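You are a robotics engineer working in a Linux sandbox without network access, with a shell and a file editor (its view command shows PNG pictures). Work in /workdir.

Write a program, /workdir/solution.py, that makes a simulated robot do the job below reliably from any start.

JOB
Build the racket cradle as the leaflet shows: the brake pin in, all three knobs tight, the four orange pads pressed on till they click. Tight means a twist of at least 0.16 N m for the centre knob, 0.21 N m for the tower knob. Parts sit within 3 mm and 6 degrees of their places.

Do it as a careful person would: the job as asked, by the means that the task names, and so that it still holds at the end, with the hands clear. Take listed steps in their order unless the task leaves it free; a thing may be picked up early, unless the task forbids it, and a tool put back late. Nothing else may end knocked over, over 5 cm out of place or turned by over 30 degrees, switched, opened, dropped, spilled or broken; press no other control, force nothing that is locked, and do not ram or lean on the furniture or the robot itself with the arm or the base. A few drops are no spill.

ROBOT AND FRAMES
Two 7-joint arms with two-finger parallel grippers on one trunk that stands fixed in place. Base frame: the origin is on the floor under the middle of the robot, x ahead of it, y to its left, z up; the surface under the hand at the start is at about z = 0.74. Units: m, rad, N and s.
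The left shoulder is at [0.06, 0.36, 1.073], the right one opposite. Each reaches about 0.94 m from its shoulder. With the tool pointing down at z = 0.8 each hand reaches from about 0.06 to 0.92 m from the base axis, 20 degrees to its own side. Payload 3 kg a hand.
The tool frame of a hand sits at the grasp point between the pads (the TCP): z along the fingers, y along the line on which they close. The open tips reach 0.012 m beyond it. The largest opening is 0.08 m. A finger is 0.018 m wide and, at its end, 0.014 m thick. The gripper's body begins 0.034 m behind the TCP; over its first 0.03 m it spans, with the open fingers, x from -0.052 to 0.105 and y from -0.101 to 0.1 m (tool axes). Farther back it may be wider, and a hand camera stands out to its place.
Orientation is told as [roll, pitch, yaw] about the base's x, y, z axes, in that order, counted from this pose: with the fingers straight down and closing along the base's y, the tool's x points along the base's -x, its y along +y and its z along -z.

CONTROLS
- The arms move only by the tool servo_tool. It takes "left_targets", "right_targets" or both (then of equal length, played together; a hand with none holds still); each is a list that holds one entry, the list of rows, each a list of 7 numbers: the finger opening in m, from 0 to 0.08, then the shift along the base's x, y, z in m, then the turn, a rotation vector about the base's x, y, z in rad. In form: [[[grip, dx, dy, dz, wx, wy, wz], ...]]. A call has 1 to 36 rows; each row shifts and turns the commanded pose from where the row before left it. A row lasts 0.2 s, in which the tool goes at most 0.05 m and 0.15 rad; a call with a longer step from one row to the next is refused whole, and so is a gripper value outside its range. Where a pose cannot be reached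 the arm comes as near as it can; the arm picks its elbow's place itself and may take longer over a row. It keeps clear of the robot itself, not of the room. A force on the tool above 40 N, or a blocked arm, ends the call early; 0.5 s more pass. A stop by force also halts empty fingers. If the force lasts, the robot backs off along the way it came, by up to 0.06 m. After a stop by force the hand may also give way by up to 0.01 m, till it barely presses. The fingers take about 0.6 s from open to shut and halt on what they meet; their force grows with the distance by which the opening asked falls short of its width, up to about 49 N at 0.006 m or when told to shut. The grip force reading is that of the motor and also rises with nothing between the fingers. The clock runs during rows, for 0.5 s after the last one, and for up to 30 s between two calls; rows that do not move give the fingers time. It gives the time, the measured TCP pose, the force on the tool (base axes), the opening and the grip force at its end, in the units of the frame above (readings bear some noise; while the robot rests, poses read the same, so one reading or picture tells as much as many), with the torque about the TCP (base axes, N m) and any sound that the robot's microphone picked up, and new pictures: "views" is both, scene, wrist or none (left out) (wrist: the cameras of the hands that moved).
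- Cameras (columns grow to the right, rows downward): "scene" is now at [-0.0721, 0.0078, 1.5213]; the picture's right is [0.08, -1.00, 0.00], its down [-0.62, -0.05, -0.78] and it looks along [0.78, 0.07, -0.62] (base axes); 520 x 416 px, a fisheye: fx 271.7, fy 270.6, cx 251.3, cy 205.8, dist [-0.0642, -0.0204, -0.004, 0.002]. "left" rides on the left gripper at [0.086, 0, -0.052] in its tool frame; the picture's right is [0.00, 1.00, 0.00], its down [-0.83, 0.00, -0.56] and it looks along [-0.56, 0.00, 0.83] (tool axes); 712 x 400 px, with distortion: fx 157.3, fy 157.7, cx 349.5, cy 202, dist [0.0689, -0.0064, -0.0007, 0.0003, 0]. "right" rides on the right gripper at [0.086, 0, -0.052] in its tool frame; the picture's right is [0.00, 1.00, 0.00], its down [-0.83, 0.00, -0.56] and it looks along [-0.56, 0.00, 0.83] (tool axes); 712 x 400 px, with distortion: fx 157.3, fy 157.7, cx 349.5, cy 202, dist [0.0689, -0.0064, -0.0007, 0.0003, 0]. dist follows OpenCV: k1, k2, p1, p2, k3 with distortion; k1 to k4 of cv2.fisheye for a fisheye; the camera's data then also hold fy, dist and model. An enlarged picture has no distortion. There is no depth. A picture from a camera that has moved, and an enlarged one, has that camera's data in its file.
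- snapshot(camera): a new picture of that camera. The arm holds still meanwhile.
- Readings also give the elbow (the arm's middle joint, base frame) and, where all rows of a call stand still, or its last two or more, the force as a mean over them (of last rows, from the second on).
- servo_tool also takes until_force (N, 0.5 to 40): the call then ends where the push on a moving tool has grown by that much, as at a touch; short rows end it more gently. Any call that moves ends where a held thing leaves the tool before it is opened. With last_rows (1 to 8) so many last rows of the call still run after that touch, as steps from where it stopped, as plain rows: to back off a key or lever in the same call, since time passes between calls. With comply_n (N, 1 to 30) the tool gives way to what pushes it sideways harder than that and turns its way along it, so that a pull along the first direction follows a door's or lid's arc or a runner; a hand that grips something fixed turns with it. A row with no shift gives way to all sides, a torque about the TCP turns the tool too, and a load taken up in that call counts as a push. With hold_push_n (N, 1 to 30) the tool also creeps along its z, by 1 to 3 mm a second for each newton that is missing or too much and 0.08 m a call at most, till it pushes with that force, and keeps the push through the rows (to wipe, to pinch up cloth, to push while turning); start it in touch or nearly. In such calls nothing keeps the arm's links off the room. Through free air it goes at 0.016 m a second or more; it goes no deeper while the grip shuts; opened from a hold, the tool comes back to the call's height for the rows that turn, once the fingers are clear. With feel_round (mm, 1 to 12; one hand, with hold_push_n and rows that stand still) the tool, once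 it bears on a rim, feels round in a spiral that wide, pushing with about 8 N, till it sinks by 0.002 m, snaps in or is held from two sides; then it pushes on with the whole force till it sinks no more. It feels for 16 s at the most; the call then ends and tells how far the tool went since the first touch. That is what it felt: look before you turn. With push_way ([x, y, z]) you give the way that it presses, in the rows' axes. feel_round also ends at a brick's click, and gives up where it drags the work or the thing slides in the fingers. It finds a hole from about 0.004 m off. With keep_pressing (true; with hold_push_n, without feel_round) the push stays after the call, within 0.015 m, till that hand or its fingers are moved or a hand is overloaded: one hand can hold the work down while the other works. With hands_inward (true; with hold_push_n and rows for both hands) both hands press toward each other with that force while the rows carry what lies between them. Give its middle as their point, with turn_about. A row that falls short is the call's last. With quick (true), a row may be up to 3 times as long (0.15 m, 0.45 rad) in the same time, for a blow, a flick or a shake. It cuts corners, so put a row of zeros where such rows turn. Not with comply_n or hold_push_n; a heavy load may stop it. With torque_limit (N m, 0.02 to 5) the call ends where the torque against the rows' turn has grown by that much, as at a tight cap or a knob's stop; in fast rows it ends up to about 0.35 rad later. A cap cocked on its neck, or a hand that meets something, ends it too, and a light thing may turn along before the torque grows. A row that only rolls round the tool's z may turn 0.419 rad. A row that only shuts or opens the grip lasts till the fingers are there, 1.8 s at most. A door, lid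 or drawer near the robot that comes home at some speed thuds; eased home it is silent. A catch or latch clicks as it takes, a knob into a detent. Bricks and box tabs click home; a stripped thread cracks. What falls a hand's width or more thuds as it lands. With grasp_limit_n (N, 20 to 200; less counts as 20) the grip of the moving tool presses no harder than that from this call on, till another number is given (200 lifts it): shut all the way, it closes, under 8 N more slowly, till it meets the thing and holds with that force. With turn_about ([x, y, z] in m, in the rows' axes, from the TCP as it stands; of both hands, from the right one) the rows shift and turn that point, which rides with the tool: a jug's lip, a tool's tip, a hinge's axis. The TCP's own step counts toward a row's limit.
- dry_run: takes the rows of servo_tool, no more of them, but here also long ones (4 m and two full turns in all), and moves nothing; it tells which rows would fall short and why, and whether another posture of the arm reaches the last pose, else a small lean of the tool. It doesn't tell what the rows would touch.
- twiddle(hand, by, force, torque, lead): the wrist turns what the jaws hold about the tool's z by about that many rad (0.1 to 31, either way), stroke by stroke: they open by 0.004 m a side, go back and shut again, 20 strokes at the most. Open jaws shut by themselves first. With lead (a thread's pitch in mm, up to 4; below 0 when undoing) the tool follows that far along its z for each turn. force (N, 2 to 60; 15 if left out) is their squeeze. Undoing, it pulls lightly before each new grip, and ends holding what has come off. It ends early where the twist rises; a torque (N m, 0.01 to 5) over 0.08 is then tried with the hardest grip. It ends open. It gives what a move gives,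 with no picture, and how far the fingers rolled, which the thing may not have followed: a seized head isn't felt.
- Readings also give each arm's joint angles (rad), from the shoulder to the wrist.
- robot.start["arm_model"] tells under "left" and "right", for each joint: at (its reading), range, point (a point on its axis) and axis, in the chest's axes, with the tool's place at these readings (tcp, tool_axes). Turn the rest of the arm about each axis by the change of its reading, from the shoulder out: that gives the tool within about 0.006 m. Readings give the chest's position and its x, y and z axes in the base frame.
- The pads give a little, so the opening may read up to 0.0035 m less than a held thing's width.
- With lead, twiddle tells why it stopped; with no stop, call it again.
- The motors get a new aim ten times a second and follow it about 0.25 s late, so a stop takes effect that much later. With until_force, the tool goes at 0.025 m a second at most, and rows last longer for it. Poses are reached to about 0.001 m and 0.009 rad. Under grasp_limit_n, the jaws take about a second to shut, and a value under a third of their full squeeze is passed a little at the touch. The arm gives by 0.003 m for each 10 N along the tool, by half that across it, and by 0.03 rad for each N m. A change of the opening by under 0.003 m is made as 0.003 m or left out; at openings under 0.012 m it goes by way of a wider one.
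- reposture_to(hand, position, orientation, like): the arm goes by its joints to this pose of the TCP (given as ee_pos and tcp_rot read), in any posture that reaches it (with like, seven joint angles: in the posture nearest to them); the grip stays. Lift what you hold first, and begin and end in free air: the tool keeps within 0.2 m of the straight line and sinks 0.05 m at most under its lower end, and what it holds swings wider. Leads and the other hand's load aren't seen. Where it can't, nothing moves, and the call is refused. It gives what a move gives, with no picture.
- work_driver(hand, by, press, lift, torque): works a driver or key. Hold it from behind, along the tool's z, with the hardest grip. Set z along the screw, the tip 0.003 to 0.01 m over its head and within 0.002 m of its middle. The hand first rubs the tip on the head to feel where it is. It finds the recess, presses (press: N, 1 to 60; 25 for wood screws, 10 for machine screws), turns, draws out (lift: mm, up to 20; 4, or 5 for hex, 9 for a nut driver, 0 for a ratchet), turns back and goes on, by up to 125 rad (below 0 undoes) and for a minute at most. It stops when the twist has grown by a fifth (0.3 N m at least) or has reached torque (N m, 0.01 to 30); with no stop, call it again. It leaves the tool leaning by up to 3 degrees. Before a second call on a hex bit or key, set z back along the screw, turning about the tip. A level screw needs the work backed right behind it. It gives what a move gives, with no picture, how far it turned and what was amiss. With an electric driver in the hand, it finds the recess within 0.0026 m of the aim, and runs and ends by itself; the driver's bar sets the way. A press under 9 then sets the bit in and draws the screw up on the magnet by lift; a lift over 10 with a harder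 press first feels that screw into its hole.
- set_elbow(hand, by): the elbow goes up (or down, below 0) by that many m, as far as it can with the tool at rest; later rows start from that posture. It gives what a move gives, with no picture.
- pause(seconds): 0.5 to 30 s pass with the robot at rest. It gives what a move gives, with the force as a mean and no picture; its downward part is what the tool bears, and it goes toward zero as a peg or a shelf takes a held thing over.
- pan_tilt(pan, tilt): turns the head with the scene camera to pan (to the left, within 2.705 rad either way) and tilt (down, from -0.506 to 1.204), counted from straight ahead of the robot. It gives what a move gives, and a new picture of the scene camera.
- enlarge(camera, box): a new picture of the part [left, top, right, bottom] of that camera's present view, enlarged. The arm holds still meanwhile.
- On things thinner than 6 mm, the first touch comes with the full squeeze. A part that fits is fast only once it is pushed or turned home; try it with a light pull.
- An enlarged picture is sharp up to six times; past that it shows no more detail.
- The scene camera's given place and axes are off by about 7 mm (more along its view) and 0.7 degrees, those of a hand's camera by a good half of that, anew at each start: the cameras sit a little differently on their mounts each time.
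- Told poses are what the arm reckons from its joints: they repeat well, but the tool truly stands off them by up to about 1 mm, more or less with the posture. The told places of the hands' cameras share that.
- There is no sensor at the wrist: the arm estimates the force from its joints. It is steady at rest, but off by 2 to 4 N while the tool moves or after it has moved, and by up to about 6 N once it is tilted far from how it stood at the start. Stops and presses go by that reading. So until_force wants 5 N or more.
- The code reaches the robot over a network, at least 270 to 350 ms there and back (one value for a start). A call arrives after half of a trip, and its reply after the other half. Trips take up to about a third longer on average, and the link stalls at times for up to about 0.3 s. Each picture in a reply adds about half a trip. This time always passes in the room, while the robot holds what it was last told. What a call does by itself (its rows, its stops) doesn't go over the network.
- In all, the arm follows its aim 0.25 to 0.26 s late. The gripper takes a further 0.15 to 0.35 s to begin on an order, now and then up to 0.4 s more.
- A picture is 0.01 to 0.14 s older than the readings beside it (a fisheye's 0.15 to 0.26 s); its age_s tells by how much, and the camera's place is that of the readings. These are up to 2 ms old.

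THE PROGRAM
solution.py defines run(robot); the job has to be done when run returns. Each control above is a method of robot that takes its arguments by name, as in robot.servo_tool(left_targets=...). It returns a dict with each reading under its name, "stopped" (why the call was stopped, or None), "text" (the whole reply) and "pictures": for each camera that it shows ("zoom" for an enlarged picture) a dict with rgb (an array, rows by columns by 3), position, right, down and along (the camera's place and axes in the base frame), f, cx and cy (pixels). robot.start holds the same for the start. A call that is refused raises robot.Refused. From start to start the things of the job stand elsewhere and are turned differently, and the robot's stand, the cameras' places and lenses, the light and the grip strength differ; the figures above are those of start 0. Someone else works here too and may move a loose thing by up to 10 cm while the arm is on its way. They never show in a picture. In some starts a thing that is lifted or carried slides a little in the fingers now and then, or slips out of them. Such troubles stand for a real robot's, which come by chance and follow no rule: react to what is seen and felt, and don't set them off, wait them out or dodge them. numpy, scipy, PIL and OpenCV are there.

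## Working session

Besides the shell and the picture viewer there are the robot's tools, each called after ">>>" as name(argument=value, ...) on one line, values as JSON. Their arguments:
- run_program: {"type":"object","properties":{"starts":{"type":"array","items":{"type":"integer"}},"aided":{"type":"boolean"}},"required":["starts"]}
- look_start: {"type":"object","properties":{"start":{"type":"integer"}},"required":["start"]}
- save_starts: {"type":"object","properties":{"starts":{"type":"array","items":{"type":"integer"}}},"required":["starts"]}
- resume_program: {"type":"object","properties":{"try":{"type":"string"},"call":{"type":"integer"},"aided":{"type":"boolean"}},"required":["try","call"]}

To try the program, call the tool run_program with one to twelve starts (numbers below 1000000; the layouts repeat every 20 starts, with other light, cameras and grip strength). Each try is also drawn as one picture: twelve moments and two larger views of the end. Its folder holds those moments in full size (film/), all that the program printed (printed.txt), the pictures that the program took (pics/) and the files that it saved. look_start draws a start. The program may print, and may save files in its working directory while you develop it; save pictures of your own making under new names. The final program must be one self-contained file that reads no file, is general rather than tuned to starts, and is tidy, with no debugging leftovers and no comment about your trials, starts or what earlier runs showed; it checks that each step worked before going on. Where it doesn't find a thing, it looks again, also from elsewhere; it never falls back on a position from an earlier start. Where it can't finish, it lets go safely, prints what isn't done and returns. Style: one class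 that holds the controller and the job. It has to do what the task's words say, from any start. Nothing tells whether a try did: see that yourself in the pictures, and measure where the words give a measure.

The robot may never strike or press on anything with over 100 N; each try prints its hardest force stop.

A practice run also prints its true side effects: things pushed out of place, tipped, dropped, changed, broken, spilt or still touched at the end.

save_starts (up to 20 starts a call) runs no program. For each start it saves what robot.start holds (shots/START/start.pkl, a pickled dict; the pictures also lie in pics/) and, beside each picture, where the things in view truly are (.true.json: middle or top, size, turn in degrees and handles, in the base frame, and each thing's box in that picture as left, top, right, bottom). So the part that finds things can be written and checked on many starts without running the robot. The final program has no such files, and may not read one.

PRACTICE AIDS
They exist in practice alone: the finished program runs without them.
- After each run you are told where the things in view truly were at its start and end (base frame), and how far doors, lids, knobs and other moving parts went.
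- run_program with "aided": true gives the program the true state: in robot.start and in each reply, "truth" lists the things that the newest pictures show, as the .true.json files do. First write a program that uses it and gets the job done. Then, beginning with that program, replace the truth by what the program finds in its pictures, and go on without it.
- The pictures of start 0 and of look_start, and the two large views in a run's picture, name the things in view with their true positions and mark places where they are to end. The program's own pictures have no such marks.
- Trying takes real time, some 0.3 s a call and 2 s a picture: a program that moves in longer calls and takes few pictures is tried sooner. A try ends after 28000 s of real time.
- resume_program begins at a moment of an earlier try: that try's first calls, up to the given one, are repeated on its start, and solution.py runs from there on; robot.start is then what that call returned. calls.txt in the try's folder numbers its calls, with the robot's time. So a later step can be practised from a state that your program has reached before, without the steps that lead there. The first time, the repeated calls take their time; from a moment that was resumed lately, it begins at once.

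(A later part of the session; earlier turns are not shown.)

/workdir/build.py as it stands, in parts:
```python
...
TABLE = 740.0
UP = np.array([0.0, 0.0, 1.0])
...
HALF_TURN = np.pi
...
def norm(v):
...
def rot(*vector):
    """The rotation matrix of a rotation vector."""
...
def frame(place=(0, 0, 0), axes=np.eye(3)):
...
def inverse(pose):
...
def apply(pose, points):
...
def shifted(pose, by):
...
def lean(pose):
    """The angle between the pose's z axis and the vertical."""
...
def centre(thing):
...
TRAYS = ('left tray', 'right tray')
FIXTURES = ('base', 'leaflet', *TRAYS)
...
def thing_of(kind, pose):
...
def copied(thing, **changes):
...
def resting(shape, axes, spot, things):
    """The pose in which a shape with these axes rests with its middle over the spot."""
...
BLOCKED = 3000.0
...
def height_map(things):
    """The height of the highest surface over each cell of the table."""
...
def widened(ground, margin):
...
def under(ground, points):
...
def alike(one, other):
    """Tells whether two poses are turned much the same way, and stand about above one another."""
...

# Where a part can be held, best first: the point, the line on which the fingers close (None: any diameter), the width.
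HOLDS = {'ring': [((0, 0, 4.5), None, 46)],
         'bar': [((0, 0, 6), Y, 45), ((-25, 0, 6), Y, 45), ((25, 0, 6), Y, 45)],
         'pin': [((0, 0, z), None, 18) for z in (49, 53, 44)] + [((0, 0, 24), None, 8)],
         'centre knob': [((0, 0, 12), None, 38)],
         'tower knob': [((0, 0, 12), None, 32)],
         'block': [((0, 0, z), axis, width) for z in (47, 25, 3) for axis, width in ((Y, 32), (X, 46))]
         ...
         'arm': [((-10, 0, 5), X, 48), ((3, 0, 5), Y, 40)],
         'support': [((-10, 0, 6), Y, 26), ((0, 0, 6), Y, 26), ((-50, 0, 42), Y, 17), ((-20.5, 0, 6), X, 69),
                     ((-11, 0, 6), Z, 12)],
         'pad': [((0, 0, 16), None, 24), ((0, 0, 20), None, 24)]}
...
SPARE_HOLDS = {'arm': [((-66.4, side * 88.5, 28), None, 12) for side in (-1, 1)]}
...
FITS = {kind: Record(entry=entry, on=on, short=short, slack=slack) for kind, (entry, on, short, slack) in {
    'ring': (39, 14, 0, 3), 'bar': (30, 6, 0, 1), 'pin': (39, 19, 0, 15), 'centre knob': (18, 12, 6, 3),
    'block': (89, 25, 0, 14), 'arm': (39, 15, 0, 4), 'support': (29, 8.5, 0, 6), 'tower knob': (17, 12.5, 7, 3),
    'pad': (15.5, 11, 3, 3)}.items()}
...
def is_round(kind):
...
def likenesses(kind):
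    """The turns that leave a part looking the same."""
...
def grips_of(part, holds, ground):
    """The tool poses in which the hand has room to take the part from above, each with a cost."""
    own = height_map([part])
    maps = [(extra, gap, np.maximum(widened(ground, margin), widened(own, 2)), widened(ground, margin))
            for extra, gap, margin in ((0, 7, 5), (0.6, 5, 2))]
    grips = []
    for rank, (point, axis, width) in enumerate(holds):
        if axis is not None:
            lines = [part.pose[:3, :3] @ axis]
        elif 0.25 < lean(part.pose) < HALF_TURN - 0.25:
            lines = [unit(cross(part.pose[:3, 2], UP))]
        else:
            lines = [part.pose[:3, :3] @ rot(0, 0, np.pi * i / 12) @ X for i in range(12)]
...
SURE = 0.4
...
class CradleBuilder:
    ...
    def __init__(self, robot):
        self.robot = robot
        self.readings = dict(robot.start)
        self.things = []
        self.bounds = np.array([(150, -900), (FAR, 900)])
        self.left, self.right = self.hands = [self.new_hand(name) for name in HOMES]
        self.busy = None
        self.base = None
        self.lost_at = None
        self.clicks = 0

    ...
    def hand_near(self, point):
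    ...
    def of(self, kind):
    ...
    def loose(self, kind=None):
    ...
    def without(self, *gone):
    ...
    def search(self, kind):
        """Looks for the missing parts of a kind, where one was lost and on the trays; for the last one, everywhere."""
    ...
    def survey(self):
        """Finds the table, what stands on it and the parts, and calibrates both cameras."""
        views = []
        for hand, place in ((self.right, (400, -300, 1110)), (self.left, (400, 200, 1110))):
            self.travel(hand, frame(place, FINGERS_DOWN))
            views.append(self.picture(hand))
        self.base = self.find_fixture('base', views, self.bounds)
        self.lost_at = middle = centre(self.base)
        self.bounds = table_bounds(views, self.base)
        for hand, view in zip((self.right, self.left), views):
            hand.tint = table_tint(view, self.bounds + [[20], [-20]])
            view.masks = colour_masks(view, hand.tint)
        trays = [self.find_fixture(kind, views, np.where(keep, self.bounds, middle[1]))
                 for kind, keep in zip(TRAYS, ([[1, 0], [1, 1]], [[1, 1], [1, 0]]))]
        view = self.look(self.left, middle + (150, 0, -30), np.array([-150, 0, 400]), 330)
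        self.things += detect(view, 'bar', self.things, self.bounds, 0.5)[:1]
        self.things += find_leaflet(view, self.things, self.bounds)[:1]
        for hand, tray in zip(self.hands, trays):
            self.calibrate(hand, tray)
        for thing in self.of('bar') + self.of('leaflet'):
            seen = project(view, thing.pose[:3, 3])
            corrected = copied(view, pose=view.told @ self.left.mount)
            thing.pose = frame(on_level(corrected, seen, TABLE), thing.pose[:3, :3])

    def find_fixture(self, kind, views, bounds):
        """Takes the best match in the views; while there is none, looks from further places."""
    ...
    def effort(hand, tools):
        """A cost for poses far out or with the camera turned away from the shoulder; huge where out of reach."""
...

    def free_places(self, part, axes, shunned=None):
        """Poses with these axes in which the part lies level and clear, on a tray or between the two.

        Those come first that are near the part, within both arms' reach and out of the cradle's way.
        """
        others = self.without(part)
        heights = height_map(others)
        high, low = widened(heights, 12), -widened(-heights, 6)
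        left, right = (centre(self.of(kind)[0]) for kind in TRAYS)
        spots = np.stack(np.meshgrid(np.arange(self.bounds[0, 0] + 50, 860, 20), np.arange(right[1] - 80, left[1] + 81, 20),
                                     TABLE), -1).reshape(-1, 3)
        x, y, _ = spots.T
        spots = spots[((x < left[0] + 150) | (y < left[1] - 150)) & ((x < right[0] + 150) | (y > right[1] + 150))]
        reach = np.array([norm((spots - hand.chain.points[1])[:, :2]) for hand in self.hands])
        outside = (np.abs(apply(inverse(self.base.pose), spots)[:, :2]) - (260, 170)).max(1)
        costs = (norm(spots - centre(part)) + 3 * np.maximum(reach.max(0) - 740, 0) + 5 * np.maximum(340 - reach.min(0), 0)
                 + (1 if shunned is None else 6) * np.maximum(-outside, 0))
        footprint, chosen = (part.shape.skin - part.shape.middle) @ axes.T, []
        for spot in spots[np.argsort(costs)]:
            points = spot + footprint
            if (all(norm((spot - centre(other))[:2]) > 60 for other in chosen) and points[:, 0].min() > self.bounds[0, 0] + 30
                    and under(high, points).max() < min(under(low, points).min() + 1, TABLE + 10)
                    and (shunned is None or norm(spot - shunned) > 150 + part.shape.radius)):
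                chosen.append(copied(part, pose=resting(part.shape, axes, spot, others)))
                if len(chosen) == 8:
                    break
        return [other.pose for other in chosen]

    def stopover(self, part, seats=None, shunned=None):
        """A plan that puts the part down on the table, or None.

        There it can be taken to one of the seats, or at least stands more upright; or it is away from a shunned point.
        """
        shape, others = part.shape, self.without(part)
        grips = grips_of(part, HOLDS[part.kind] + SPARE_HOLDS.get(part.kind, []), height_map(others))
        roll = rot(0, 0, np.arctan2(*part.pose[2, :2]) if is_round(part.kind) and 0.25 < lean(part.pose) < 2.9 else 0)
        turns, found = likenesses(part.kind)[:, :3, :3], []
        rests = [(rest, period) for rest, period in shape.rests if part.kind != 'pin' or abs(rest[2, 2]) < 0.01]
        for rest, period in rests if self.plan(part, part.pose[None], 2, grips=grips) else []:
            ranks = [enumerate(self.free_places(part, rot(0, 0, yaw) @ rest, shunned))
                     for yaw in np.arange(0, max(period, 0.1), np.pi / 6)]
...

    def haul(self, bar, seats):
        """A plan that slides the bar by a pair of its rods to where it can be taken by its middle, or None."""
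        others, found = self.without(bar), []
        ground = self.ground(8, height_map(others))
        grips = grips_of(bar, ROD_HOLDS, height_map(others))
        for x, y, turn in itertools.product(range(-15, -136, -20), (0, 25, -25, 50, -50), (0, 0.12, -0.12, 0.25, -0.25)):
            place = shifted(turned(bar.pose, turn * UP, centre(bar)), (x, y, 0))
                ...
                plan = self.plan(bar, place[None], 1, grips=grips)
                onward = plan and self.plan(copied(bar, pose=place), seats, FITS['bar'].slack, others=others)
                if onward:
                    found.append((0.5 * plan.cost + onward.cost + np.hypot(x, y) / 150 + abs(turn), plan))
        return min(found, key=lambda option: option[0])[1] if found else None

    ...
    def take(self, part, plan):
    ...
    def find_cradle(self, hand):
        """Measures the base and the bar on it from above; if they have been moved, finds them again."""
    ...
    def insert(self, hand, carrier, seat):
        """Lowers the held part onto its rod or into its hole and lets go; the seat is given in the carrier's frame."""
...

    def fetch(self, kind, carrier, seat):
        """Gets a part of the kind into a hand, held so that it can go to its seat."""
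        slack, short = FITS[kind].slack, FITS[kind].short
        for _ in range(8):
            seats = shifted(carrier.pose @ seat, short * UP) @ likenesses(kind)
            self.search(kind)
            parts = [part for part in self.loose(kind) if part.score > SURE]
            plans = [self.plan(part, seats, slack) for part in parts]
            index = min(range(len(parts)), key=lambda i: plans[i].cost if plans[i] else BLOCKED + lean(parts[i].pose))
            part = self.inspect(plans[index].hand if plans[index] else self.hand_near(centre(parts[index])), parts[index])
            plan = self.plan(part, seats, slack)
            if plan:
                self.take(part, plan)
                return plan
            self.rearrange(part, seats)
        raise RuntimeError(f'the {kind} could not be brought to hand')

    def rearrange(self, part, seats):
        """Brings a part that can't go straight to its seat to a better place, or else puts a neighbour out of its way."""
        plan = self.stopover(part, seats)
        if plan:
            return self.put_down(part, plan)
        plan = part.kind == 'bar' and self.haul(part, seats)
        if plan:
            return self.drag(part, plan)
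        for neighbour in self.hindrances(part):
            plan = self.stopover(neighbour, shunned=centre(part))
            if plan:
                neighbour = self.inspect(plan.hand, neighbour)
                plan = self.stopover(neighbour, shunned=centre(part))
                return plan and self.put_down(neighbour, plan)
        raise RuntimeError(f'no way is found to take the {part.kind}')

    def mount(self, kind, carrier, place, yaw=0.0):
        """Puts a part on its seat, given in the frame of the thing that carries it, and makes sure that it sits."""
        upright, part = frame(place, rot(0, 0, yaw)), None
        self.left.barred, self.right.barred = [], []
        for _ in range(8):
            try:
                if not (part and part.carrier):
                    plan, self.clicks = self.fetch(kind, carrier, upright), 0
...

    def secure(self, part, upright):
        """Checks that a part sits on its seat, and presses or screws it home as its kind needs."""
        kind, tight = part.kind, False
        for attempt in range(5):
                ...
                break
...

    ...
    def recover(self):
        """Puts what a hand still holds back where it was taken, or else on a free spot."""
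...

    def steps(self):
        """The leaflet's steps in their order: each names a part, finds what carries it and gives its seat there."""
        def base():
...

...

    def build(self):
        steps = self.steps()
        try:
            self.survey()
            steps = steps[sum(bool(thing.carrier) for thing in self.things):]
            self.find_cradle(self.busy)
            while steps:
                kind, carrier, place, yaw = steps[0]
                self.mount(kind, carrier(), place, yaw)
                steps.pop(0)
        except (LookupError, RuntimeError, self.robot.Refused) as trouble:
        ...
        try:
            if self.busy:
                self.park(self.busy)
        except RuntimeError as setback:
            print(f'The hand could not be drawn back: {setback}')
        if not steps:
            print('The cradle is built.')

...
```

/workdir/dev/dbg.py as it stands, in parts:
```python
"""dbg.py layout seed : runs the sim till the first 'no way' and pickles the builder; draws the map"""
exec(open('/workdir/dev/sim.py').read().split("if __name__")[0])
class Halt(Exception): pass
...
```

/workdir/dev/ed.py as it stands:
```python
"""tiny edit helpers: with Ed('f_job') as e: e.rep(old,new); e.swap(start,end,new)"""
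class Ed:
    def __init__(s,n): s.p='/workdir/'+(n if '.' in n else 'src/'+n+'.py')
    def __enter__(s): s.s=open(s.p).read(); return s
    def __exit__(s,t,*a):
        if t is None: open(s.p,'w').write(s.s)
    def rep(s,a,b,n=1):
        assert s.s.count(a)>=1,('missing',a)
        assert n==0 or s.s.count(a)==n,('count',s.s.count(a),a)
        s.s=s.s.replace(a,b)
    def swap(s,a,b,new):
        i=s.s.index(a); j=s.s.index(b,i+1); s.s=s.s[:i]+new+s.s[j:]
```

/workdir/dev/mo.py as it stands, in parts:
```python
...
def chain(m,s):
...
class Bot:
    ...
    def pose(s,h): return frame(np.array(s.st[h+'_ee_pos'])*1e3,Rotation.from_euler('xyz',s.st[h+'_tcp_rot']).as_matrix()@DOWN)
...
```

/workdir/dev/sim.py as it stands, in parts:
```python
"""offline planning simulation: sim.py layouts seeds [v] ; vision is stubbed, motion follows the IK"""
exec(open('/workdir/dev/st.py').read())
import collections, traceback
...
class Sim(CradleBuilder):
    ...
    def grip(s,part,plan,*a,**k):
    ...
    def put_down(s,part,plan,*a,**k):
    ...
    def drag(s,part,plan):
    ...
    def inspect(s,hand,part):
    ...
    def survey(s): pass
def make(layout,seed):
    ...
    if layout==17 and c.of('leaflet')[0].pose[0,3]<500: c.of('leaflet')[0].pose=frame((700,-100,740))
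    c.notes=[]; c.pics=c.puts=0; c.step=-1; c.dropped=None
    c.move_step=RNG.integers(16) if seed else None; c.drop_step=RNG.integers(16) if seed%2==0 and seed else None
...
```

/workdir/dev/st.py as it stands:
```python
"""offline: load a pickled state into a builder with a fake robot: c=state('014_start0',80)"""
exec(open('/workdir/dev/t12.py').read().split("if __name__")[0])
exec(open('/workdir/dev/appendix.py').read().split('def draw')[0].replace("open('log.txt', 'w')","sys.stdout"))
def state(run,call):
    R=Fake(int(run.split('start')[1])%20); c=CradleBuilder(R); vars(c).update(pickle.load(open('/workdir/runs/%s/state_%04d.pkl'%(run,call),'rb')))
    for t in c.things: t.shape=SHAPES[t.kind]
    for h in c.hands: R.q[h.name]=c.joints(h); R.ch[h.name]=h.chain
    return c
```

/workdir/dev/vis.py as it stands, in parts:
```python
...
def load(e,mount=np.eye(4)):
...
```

```bash
cd /workdir; cat > /tmp/e2.py <<'E'
import sys; sys.path.insert(0,'/workdir/dev')
from ed import Ed
with Ed('e_reach') as e:
    e.rep('''+ [((0, 0, 24), None, 8)],''','''+ [((0, 0, z), None, 8) for z in (24, 16, 8)],''')
    e.rep('''((-20.5, 0, 6), X, 69),
                     ((-11, 0, 6), Z, 12)],''','''((-20.5, 0, 6), X, 69),
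                     ((-20.5, 0, 12), X, 69), ((-11, 0, 6), Z, 12)],''')
    e.rep('''((0, 7, 5), (0.6, 5, 2))]''','''((0, 7, 5), (0.6, 5, 2), (1.6, 3.2, 2))]''')
    e.rep('''# Where a part can be held, best first''','''# The leaflet's steps in their order: the part, the number of the step whose part carries it, and its seat on that.
STEPS = [('base', None, None), ('ring', 0, frame(40 * Z)), ('bar', 0, frame(49 * Z)), ('pin', 0, frame((55, 0, 22))),
         ('centre knob', 0, frame(61 * Z))]
STEPS += [(kind, 2, frame(axes=rot(0, 0, yaw)) @ frame((x, 0, z)))
          for kind, x, z in (('block', 149, 12), ('arm', 160, 62), ('support', 160, 72), ('tower knob', 160, 84))
          for yaw in (0, HALF_TURN)]
STEPS += [('pad', arm, frame((-66.4, y, 40.6))) for arm in (7, 8) for y in (-88.5, 88.5)]

# Where a part can be held, best first''')
with Ed('f_job') as e:
    e.rep('''        self.base = None
''','''        self.base = None
        self.cradle = []
''')
    e.rep('''        self.base = self.find_fixture('base', views, self.bounds)
''','''        self.base = self.find_fixture('base', views, self.bounds)
        self.cradle.append(self.base)
''')
    e.swap('    def free_places(','    def haul(','''    def free_places(self, part, axes, shunned=None):
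        """Poses with these axes in which the part lies level and clear, on a tray or between the two.

        Those come first that are near the part, roomy, within both arms' reach and out of the cradle's way.
        """
        others = self.without(part)
        heights = height_map(others)
        high, low = widened(heights, 12), -widened(-heights, 6)
        left, right = (centre(self.of(kind)[0]) for kind in TRAYS)
        spots = np.stack(np.meshgrid(np.arange(self.bounds[0, 0] + 50, 860, 20), np.arange(right[1] - 80, left[1] + 81, 20),
                                     TABLE), -1).reshape(-1, 3)
        x, y, _ = spots.T
        spots = spots[((x < left[0] + 150) | (y < left[1] - 150)) & ((x < right[0] + 150) | (y > right[1] + 150))]
        reach = np.array([norm((spots - hand.chain.points[1])[:, :2]) for hand in self.hands])
        outside = (np.abs(apply(inverse(self.base.pose), spots)[:, :2]) - (260, 170)).max(1)
        crowding = sum(np.clip(under(widened(heights, room), spots) - TABLE - 12, 0, 50) for room in (40, 70, 100))
        costs = (norm(spots - centre(part)) + 3 * np.maximum(reach.max(0) - 740, 0) + 5 * np.maximum(340 - reach.min(0), 0)
                 + 2 * crowding + (1 if shunned is None else 6) * np.maximum(-outside, 0))
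        footprint, chosen = (part.shape.skin - part.shape.middle) @ axes.T, []
        for spot in spots[np.argsort(costs)]:
            points = spot + footprint
            if (all(norm((spot - centre(other))[:2]) > 60 for other in chosen) and points[:, 0].min() > self.bounds[0, 0] + 30
                    and under(high, points).max() < min(under(low, points).min() + 1, TABLE + 10)
                    and (shunned is None or norm(spot - shunned) > 120 + part.shape.radius)):
                chosen.append(copied(part, pose=resting(part.shape, axes, spot, others)))
                if len(chosen) == 8:
                    break
        return [other.pose for other in chosen]

    def stopover(self, part, onward, shunned=None):
        """A plan that puts the part down on the table, or None; onward gives the cost of going on from there."""
        shape, others = part.shape, self.without(part)
        grips = grips_of(part, HOLDS[part.kind] + SPARE_HOLDS.get(part.kind, []), height_map(others))
        roll = rot(0, 0, np.arctan2(*part.pose[2, :2]) if is_round(part.kind) and 0.25 < lean(part.pose) < 2.9 else 0)
        turns, found = likenesses(part.kind)[:, :3, :3], []
        rests = [(rest, period) for rest, period in shape.rests if part.kind != 'pin' or abs(rest[2, 2]) < 0.01]
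        for rest, period in rests if self.plan(part, part.pose[None], 2, grips=grips) else []:
            ranks = [enumerate(self.free_places(part, rot(0, 0, yaw) @ rest, shunned))
                     for yaw in np.arange(0, max(period, 0.1), np.pi / 6)]
            for rank, place in sorted(itertools.chain(*ranks), key=lambda ranked: ranked[0]):
                there = copied(part, pose=place)
                for tips in [] if alike(place, part.pose) else ([(0, 0, 0)], 0.27 * np.r_[np.eye(3)[:2], -np.eye(3)[:2]]):
                    places = [resting(shape, place[:3, :3] @ rot(*tip) @ roll @ turn, centre(there), others)
                              for tip in tips for turn in turns]
                    plan = self.plan(part, np.array(places), 5, grips=grips)
                    if plan:
                        found += [(cost + plan.cost + 0.2 * rank + 0.3 * len(tips), plan)
                                  for cost in [onward(there)] if cost < BLOCKED]
                        break
                if len(found) > 5:
                    break
            if found:
                return min(found, key=lambda option: option[0])[1]
        return None

    def cost_of(self, part, seats, others):
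        plan = self.plan(part, seats, FITS[part.kind].slack, others)
        return plan.cost if plan else BLOCKED

    def access(self, part):
        """The cost of taking a loose part past the fixtures and the cradle, as that will stand when the part is due."""
        cradle, last = list(self.cradle), max(index for index, step in enumerate(STEPS) if step[0] == part.kind)
        for kind, carrier, seat in STEPS[len(cradle):last]:
            cradle.append(thing_of(kind, cradle[carrier].pose @ seat))
        return self.cost_of(part, part.pose[None], cradle + [thing for thing in self.things if thing.kind in FIXTURES])

    def hindrances(self, part):
        """The loose parts that leave the hand less room to take this one, the worst first."""
        def grips_without(*gone):
            grips = grips_of(part, HOLDS[part.kind], height_map(self.without(part, *gone)))
            return sum(min(self.effort(hand, grip.tool) for hand in self.hands) < BLOCKED for grip in grips)

        near = [thing for thing in self.loose() if thing is not part and thing.kind != 'bar'
                and norm(centre(thing) - centre(part)) < thing.shape.radius + part.shape.radius + 110]
        gains = [grips_without(thing) - grips_without(*(other for other in near if other is not thing)) for thing in near]
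        least = grips_without() - grips_without(*near)
        return [near[index] for index in np.argsort(gains)[::-1] if gains[index] > least]

''')
    e.rep('''                onward = plan and self.plan(copied(bar, pose=place), seats, FITS['bar'].slack, others=others)
                if onward:
                    found.append((0.5 * plan.cost + onward.cost + np.hypot(x, y) / 150 + abs(turn), plan))
''','''                onward = self.cost_of(copied(bar, pose=place), seats, others) if plan else BLOCKED
                if onward < BLOCKED:
                    found.append((0.5 * plan.cost + onward + np.hypot(x, y) / 150 + abs(turn), plan))
''')
    e.swap('    def fetch(','    def secure(','''    def fetch(self, kind, carrier, seat):
        """Gets a part of the kind into a hand, held so that it can go to its seat."""
        slack, short = FITS[kind].slack, FITS[kind].short
        for _ in range(8):
            seats = shifted(carrier.pose @ seat, short * UP) @ likenesses(kind)
            self.search(kind)
            parts = [part for part in self.loose(kind) if part.score > SURE]
            plans = [self.plan(part, seats, slack) for part in parts]
            index = min(range(len(parts)), key=lambda i: plans[i].cost if plans[i] else BLOCKED + lean(parts[i].pose))
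            part = self.inspect(plans[index].hand if plans[index] else self.hand_near(centre(parts[index])), parts[index])
            plan = self.plan(part, seats, slack)
            if plan:
                self.take(part, plan)
                return plan
            self.rearrange(part, seats)
        raise RuntimeError(f'the {kind} could not be brought to hand')

    def rearrange(self, part, seats):
        """Brings a part that can't go straight to its seat to a better place, or else puts a neighbour out of its way."""
        def onward(there):
            cost = 2 * self.cost_of(there, seats, self.without(part))
            return min(cost, 12) if lean(there.pose) < lean(part.pose) - 0.8 else cost

        if plan := self.stopover(part, onward):
            self.put_down(part, plan)
        elif plan := part.kind == 'bar' and self.haul(part, seats):
            self.drag(part, plan)
        elif not any(self.put_aside(thing, centre(part)) for thing in (*self.hindrances(part), part)):
            raise RuntimeError(f'no way is found to take the {part.kind}')

    def put_aside(self, part, shunned):
        """Moves a loose part away from a point, to where it can be taken later; tells whether there was a way to."""
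        plan = self.stopover(part, self.access, shunned)
        if plan:
            part = self.inspect(plan.hand, part)
            plan = self.stopover(part, self.access, shunned)
        if plan:
            self.put_down(part, plan)
        return bool(plan)

    def clear_site(self):
        """Moves those loose parts aside that the cradle would shut in as it grows."""
        for part in self.loose():
            near = norm(centre(part) - centre(self.base)) < 320 + part.shape.radius
            if near and part.kind != 'bar' and part.score > SURE and self.access(part) > 2.5:
                now = self.cost_of(part, part.pose[None], self.without(*self.loose()))
                if now < self.access(part) - 1:
                    self.put_aside(part, centre(self.base))

    def mount(self, kind, carrier, upright):
        """Puts a part on its seat, given in the frame of the thing that carries it, and makes sure that it sits."""
        part = None
        self.left.barred, self.right.barred = [], []
        for _ in range(8):
            try:
                if not (part and part.carrier):
                    self.clear_site()
                    plan, self.clicks = self.fetch(kind, carrier, upright), 0
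                    part = self.insert(plan.hand, carrier, inverse(carrier.pose) @ shifted(plan.seat, -FITS[kind].short * UP))
                return self.secure(part, upright)
            except RuntimeError as setback:
                print(f'{kind}: {setback}; trying again')
                self.recover()
        raise LookupError(f'the {kind} could not be put on')

''')
    e.swap('    def steps(','''        try:
            if self.busy:''','''    def build(self):
        try:
            self.survey()
            self.find_cradle(self.busy)
            for kind, carrier, seat in STEPS[len(self.cradle):]:
                self.cradle.append(self.mount(kind, self.cradle[carrier], seat))
        except (LookupError, RuntimeError, self.robot.Refused) as trouble:
            print(f'Stopped: {trouble}. Not done: {", ".join(step[0] for step in STEPS[max(1, len(self.cradle)):])}.')
            self.recover()
''')
    e.rep('''        if not steps:
''','''        if len(self.cradle) == len(STEPS):
''')
with Ed('dev/sim.py') as e:
    e.rep('''    c.notes=[];''','''    c.cradle=[c.base]; c.notes=[];''')
E
python /tmp/e2.py && python dev/mk.py && time OMP_NUM_THREADS=1 OPENBLAS_NUM_THREADS=1 python dev/sim.py 0-19 0
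```

```text
built 2155 lines {}
0/0 ok cpu13 calls[324, 32] puts1   
1/0 ok cpu15 calls[304, 36] puts0 ['pad']  
2/0 ok cpu15 calls[298, 32] puts0   
3/0 ok cpu19 calls[339, 35] puts2   
4/0 ok cpu14 calls[301, 26] puts0   
5/0 ok cpu15 calls[307, 30] puts0   
6/0 ok cpu13 calls[296, 33] puts0   
7/0 ok cpu17 calls[326, 24] puts0   
8/0 ok cpu18 calls[313, 21] puts0   
9/0 ok cpu25 calls[341, 20] puts1   
10/0 ok cpu18 calls[307, 21] puts0   
11/0 ok cpu14 calls[312, 29] puts0   
12/0 ok cpu17 calls[312, 30] puts0   
13/0 ok cpu29 calls[363, 47] puts103 ['pad', 'pad', 'pad', 'pad']  
14/0 ok cpu15 calls[323, 41] puts1 ['pad']  
15/0 ok cpu14 calls[301, 34] puts0   
16/0 FAIL@2 cpu18 calls[59, 5] puts100  {'pin: no way is found to take the pin': 8, 'Stopped: the pin could not be put on': 1} []
17/0 ok cpu18 calls[316, 39] puts0 ['pad']  
18/0 ok cpu17 calls[319, 33] puts1   
19/0 ok cpu17 calls[316, 27] puts1   
19 of 20
real	2m55.476s
user	5m22.813s
sys	0m20.207s
```

```bash
cd /workdir; cat dev/show.py; python - <<'E'
import pickle
for r in ('024_start16','024_start14'):
    S=pickle.load(open('/workdir/runs/%s/shots.pkl'%r,'rb'))
    print([(s['n'],s['hand'][0],s['tag'].split('/')[-1]) for s in S])
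E
export OMP_NUM_THREADS=1 OPENBLAS_NUM_THREADS=1; python dev/dbg.py 16/0
```

```text
"""show.py run n1 n2 ... [raw] : overlays of the program's belief after each of these pictures -> /tmp/a.png"""
import sys,pickle
exec(open('/workdir/dev/vis.py').read())
def shot(run,n):
    d=glob.glob('/workdir/runs/'+run)[0]; S=pickle.load(open(d+'/shots.pkl','rb')); F=sorted(glob.glob(d+'/pics/*zoom.png'),key=lambda f:int(f.split('/')[-1].split('_')[0]))
    F=F[len(F)-len(S):] if len(F)>len(S) else F
    e=S[n]; v=view_of(picture(F[n]),e['mount']); v.e=e; v.masks=colour_masks(v,e['tint'])
    v.screens=[Record(kind='hand',shape=hand_shape(e['width']),pose=e['tool'])]
    v.things=[]
    for k,p,s,c in e['things']:
        t=thing_of(k,p); t.score=s; t.carrier=c or None; v.things.append(t)
    v.held=[thing_of(k,p) for k,p in e['held']]
    return v
if __name__=='__main__':
    run=sys.argv[1]; ims=[]; ns=[a for a in sys.argv[2:] if a[0].isdigit()]
    ns=[i for a in ns for i in (range(int(a.split('-')[0]),int(a.split('-')[1])+1) if '-' in a else [int(a)])]
    for n in ns:
        v=shot(run,n); im=overlay(v,[] if 'raw' in sys.argv else v.things+v.held,scale=2 if len(ns)==1 else 1,label='label' in sys.argv)
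        for c,w in (((0,0,0),3),((255,255,255),1)): cv2.putText(im,'%d %s'%(n,v.e['tag']),(4,14),0,.5,c,w)
        ims.append(im)
    grid(ims,'/tmp/a.png',cols=1 if len(ns)==1 else 2 if len(ns)<7 else 3,scale=1 if len(ns)<7 else .7)
[(0, 'r', 'survey'), (1, 'l', 'survey'), (2, 'l', 'survey'), (3, 'l', 'calibrate'), (4, 'l', 'calibrate'), (5, 'l', 'calibrate'), (6, 'l', 'calibrate'), (7, 'l', 'calibrate'), (8, 'l', 'calibrate'), (9, 'r', 'calibrate'), (10, 'r', 'calibrate'), (11, 'r', 'calibrate'), (12, 'r', 'calibrate'), (13, 'r', 'calibrate'), (14, 'r', 'find_cradle')]
[(0, 'r', 'survey'), (1, 'l', 'survey'), (2, 'l', 'survey'), (3, 'l', 'calibrate'), (4, 'l', 'calibrate'), (5, 'l', 'calibrate'), (6, 'l', 'calibrate'), (7, 'l', 'calibrate'), (8, 'l', 'calibrate'), (9, 'r', 'calibrate'), (10, 'r', 'calibrate'), (11, 'r', 'calibrate'), (12, 'r', 'calibrate'), (13, 'r', 'calibrate'), (14, 'r', 'find_cradle')]
16/0 ['drag bar(817.1 170.2 740.6 | yaw 89.2 lean 0.2) s0.80 plan[left c0.50 take(819.3 319.4 811.2 | yaw -0.8 slant 0.2) w29 o43 early0.0 seat(782.1 195.2 740.6 | yaw 89.2 lean 0.2)]']
pin(739.5 -183.5 757.1 | yaw -19.3 lean 90.1) s0.80 seat (671.7 92.8 762.0 | yaw -61.2 lean 0.0)
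 grips 0 in reach [0, 0] room [0, 0]
 hindrances []
```

```bash
cd /workdir; python dev/show.py 024_start16 9 12; cp /tmp/a.png /tmp/b.png; python dev/show.py 024_start14 9 12; python - <<'E'
import cv2,numpy as np
cv2.imwrite('/tmp/a.png',np.vstack([cv2.imread('/tmp/b.png'),cv2.imread('/tmp/a.png')]))
E
```

```text
(no output)
```

View /tmp/a.png

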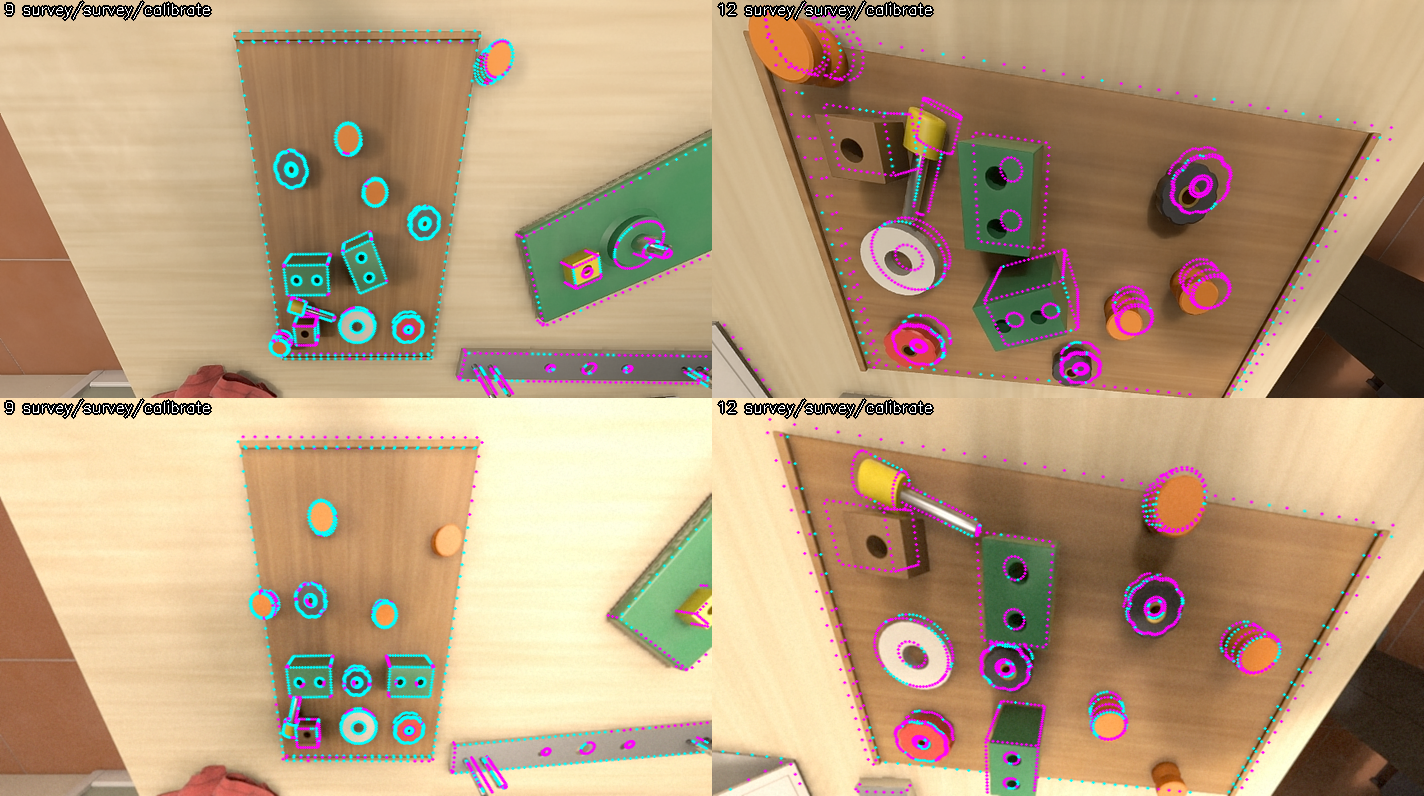

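```bash
cd /workdir; cat > /tmp/e3.py <<'E'
import sys; sys.path.insert(0,'/workdir/dev')
from ed import Ed
with Ed('e_reach') as e:
    e.rep('''for z in (24, 16, 8)],''','''for z in (24, 16)],''')
    e.rep('''SPARE_HOLDS = {'arm': [((-66.4, side * 88.5, 28), None, 12) for side in (-1, 1)]}
''','''SPARE_HOLDS = {'pin': [((0, 0, 28.5), Z, 57), ((0, 0, 8), None, 8)], 'pad': [((0, 0, 13.5), Z, 27)],
               'arm': [((-66.4, side * 88.5, 28), None, 12) for side in (-1, 1)]}
''')
    e.rep('''def grips_of(part, holds, ground):''','''def all_holds(kind):
    return HOLDS[kind] + SPARE_HOLDS.get(kind, [])


def grips_of(part, holds, ground):''')
with Ed('f_job') as e:
    e.rep('HOLDS[part.kind] + SPARE_HOLDS.get(part.kind, [])','all_holds(part.kind)')
    e.rep('grips = grips_of(part, HOLDS[part.kind], height_map(self.without(part, *gone)))','grips = grips_of(part, all_holds(part.kind), height_map(self.without(part, *gone)))')
E
python /tmp/e3.py && python dev/mk.py; export OMP_NUM_THREADS=1 OPENBLAS_NUM_THREADS=1; python dev/sim.py 16 0 v | grep -v step | head;  (python dev/sim.py 0-19 2,4,6 q > /tmp/sim1.txt 2>&1 &) ; grep -n "> tighten" runs/023_start3/log.txt; python dev/lg.py 2>&1 | head -3; cat dev/lg.py
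```

```text
built 2160 lines {}
    take ring(752.3 -153.5 748.1 | yaw -3.4 lean 0.2) s0.80 plan[right c0.94 take(752.3 -153.5 761.2 | yaw 41.6 slant 0.2) w46 o60 early0.1 seat(645.2 141.0 780.0 | yaw 28.8 lean 0.0)]
    drag bar(817.1 170.2 740.6 | yaw 89.2 lean 0.2) s0.80 plan[left c0.50 take(819.3 319.4 811.2 | yaw -0.8 slant 0.2) w29 o43 early0.0 seat(782.1 195.2 740.6 | yaw 89.2 lean 0.2)]
    take bar(817.1 170.2 740.6 | yaw 89.2 lean 0.2) s0.80 plan[left c0.50 take(819.3 319.4 811.2 | yaw -0.8 slant 0.2) w29 o43 early0.0 seat(782.1 195.2 740.6 | yaw 89.2 lean 0.2)]
    take bar(780.9 195.7 740.4 | yaw 89.1 lean 0.2) s0.80 plan[left c0.64 take(780.9 195.7 753.3 | yaw -90.9 slant 0.2) w45 o59 early0.4 seat(645.2 141.0 789.0 | yaw 118.8 lean 0.0)]
    put pin(739.5 -183.5 757.1 | yaw -19.3 lean 90.1) s0.80 right (509.9 -119.6 757.0 | yaw 150.0 lean 90.0)
    take pin(739.5 -183.5 757.1 | yaw -19.3 lean 90.1) s0.80 plan[right c1.89 take(730.1 -210.3 763.1 | yaw -19.3 slant 0.1) w57 o71 early0.0 seat(509.9 -119.6 757.0 | yaw 150.0 lean 90.0)]
    take pin(510.2 -119.0 756.7 | yaw 149.9 lean 89.5) s0.80 plan[left c2.30 take(534.7 -76.6 762.2 | yaw -120.1 slant 11.5) w18 o32 early1.8 seat(671.7 92.8 762.0 | yaw 118.8 lean 0.0)]
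    take centre knob(751.7 -89.0 748.0 | yaw 1.3 lean 0.1) s0.80 plan[right c0.68 take(751.7 -89.1 762.2 | yaw 61.3 slant 0.1) w38 o52 early0.0 seat(645.2 141.0 807.0 | yaw -1.2 lean 0.0)]
    take block(666.2 -146.0 748.1 | yaw 22.6 lean 0.3) s0.80 plan[left c1.58 take(666.0 -146.2 795.1 | yaw -67.4 slant 11.5) w46 o60 early7.7 seat(573.6 271.6 801.0 | yaw 118.8 lean 0.0)]
    take block(681.0 -209.1 748.2 | yaw 90.6 lean 0.6) s0.80 plan[right c0.96 take(681.0 -209.6 795.2 | yaw 0.6 slant 0.6) w46 o60 early7.2 seat(716.9 10.3 801.0 | yaw 118.8 lean 0.0)]
334:    > tighten centre knob(669.6 173.5 808.0 | yaw 41.6 lean 0.6) s0.82 7.03
898:    > tighten tower knob(671.1 333.0 880.4 | yaw 13.6 lean 1.5) s0.84 6.78
Traceback (most recent call last):
  File "/workdir/dev/lg.py", line 3, in <module>
    L=open('/workdir/runs/%s/log.txt'%sys.argv[1]).read().split('\n')
"""lg.py RUN [from step] [to step] [v]: condensed log"""
import sys,re
L=open('/workdir/runs/%s/log.txt'%sys.argv[1]).read().split('\n')
a=int(sys.argv[2]) if len(sys.argv)>2 else -1; b=int(sys.argv[3]) if len(sys.argv)>3 else 99; v='v' in sys.argv[4:]
step=-1
for l in L:
    s=l.strip()
    m=re.match(r'=== STEP (\d+)',s)
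    if m: step=int(m.group(1))
    if not a<=step<=b or s.startswith(('end ','found ')): continue
    if s.startswith('>') and not s.startswith(('> put_down','> stopover','> press','> tighten','> recover','> find_cradle','> overlook')): continue
    if s.startswith(('< overlook','< fetch','< mount','< from_above','< take','< let_go','< inspect pin(')) and not v: continue
    if s.startswith('#'):
        if 'picture' in s:
            if v: print(s)
            continue
        plain=re.match(r'#\d+ t\d+ (repostu|servo_t) \w \d+  \(',s)
        if plain and not v and re.search(r'ey-?\d+ *$',s): continue
        s=re.sub(r' q3 \S+ ey\S+','',s).replace("'until_force'","uf").replace('servo_t ','')
    s=s.replace(' | ','|').replace('yaw ','y').replace('slant ','s').replace('lean ','l')
    print(s[:330])
```

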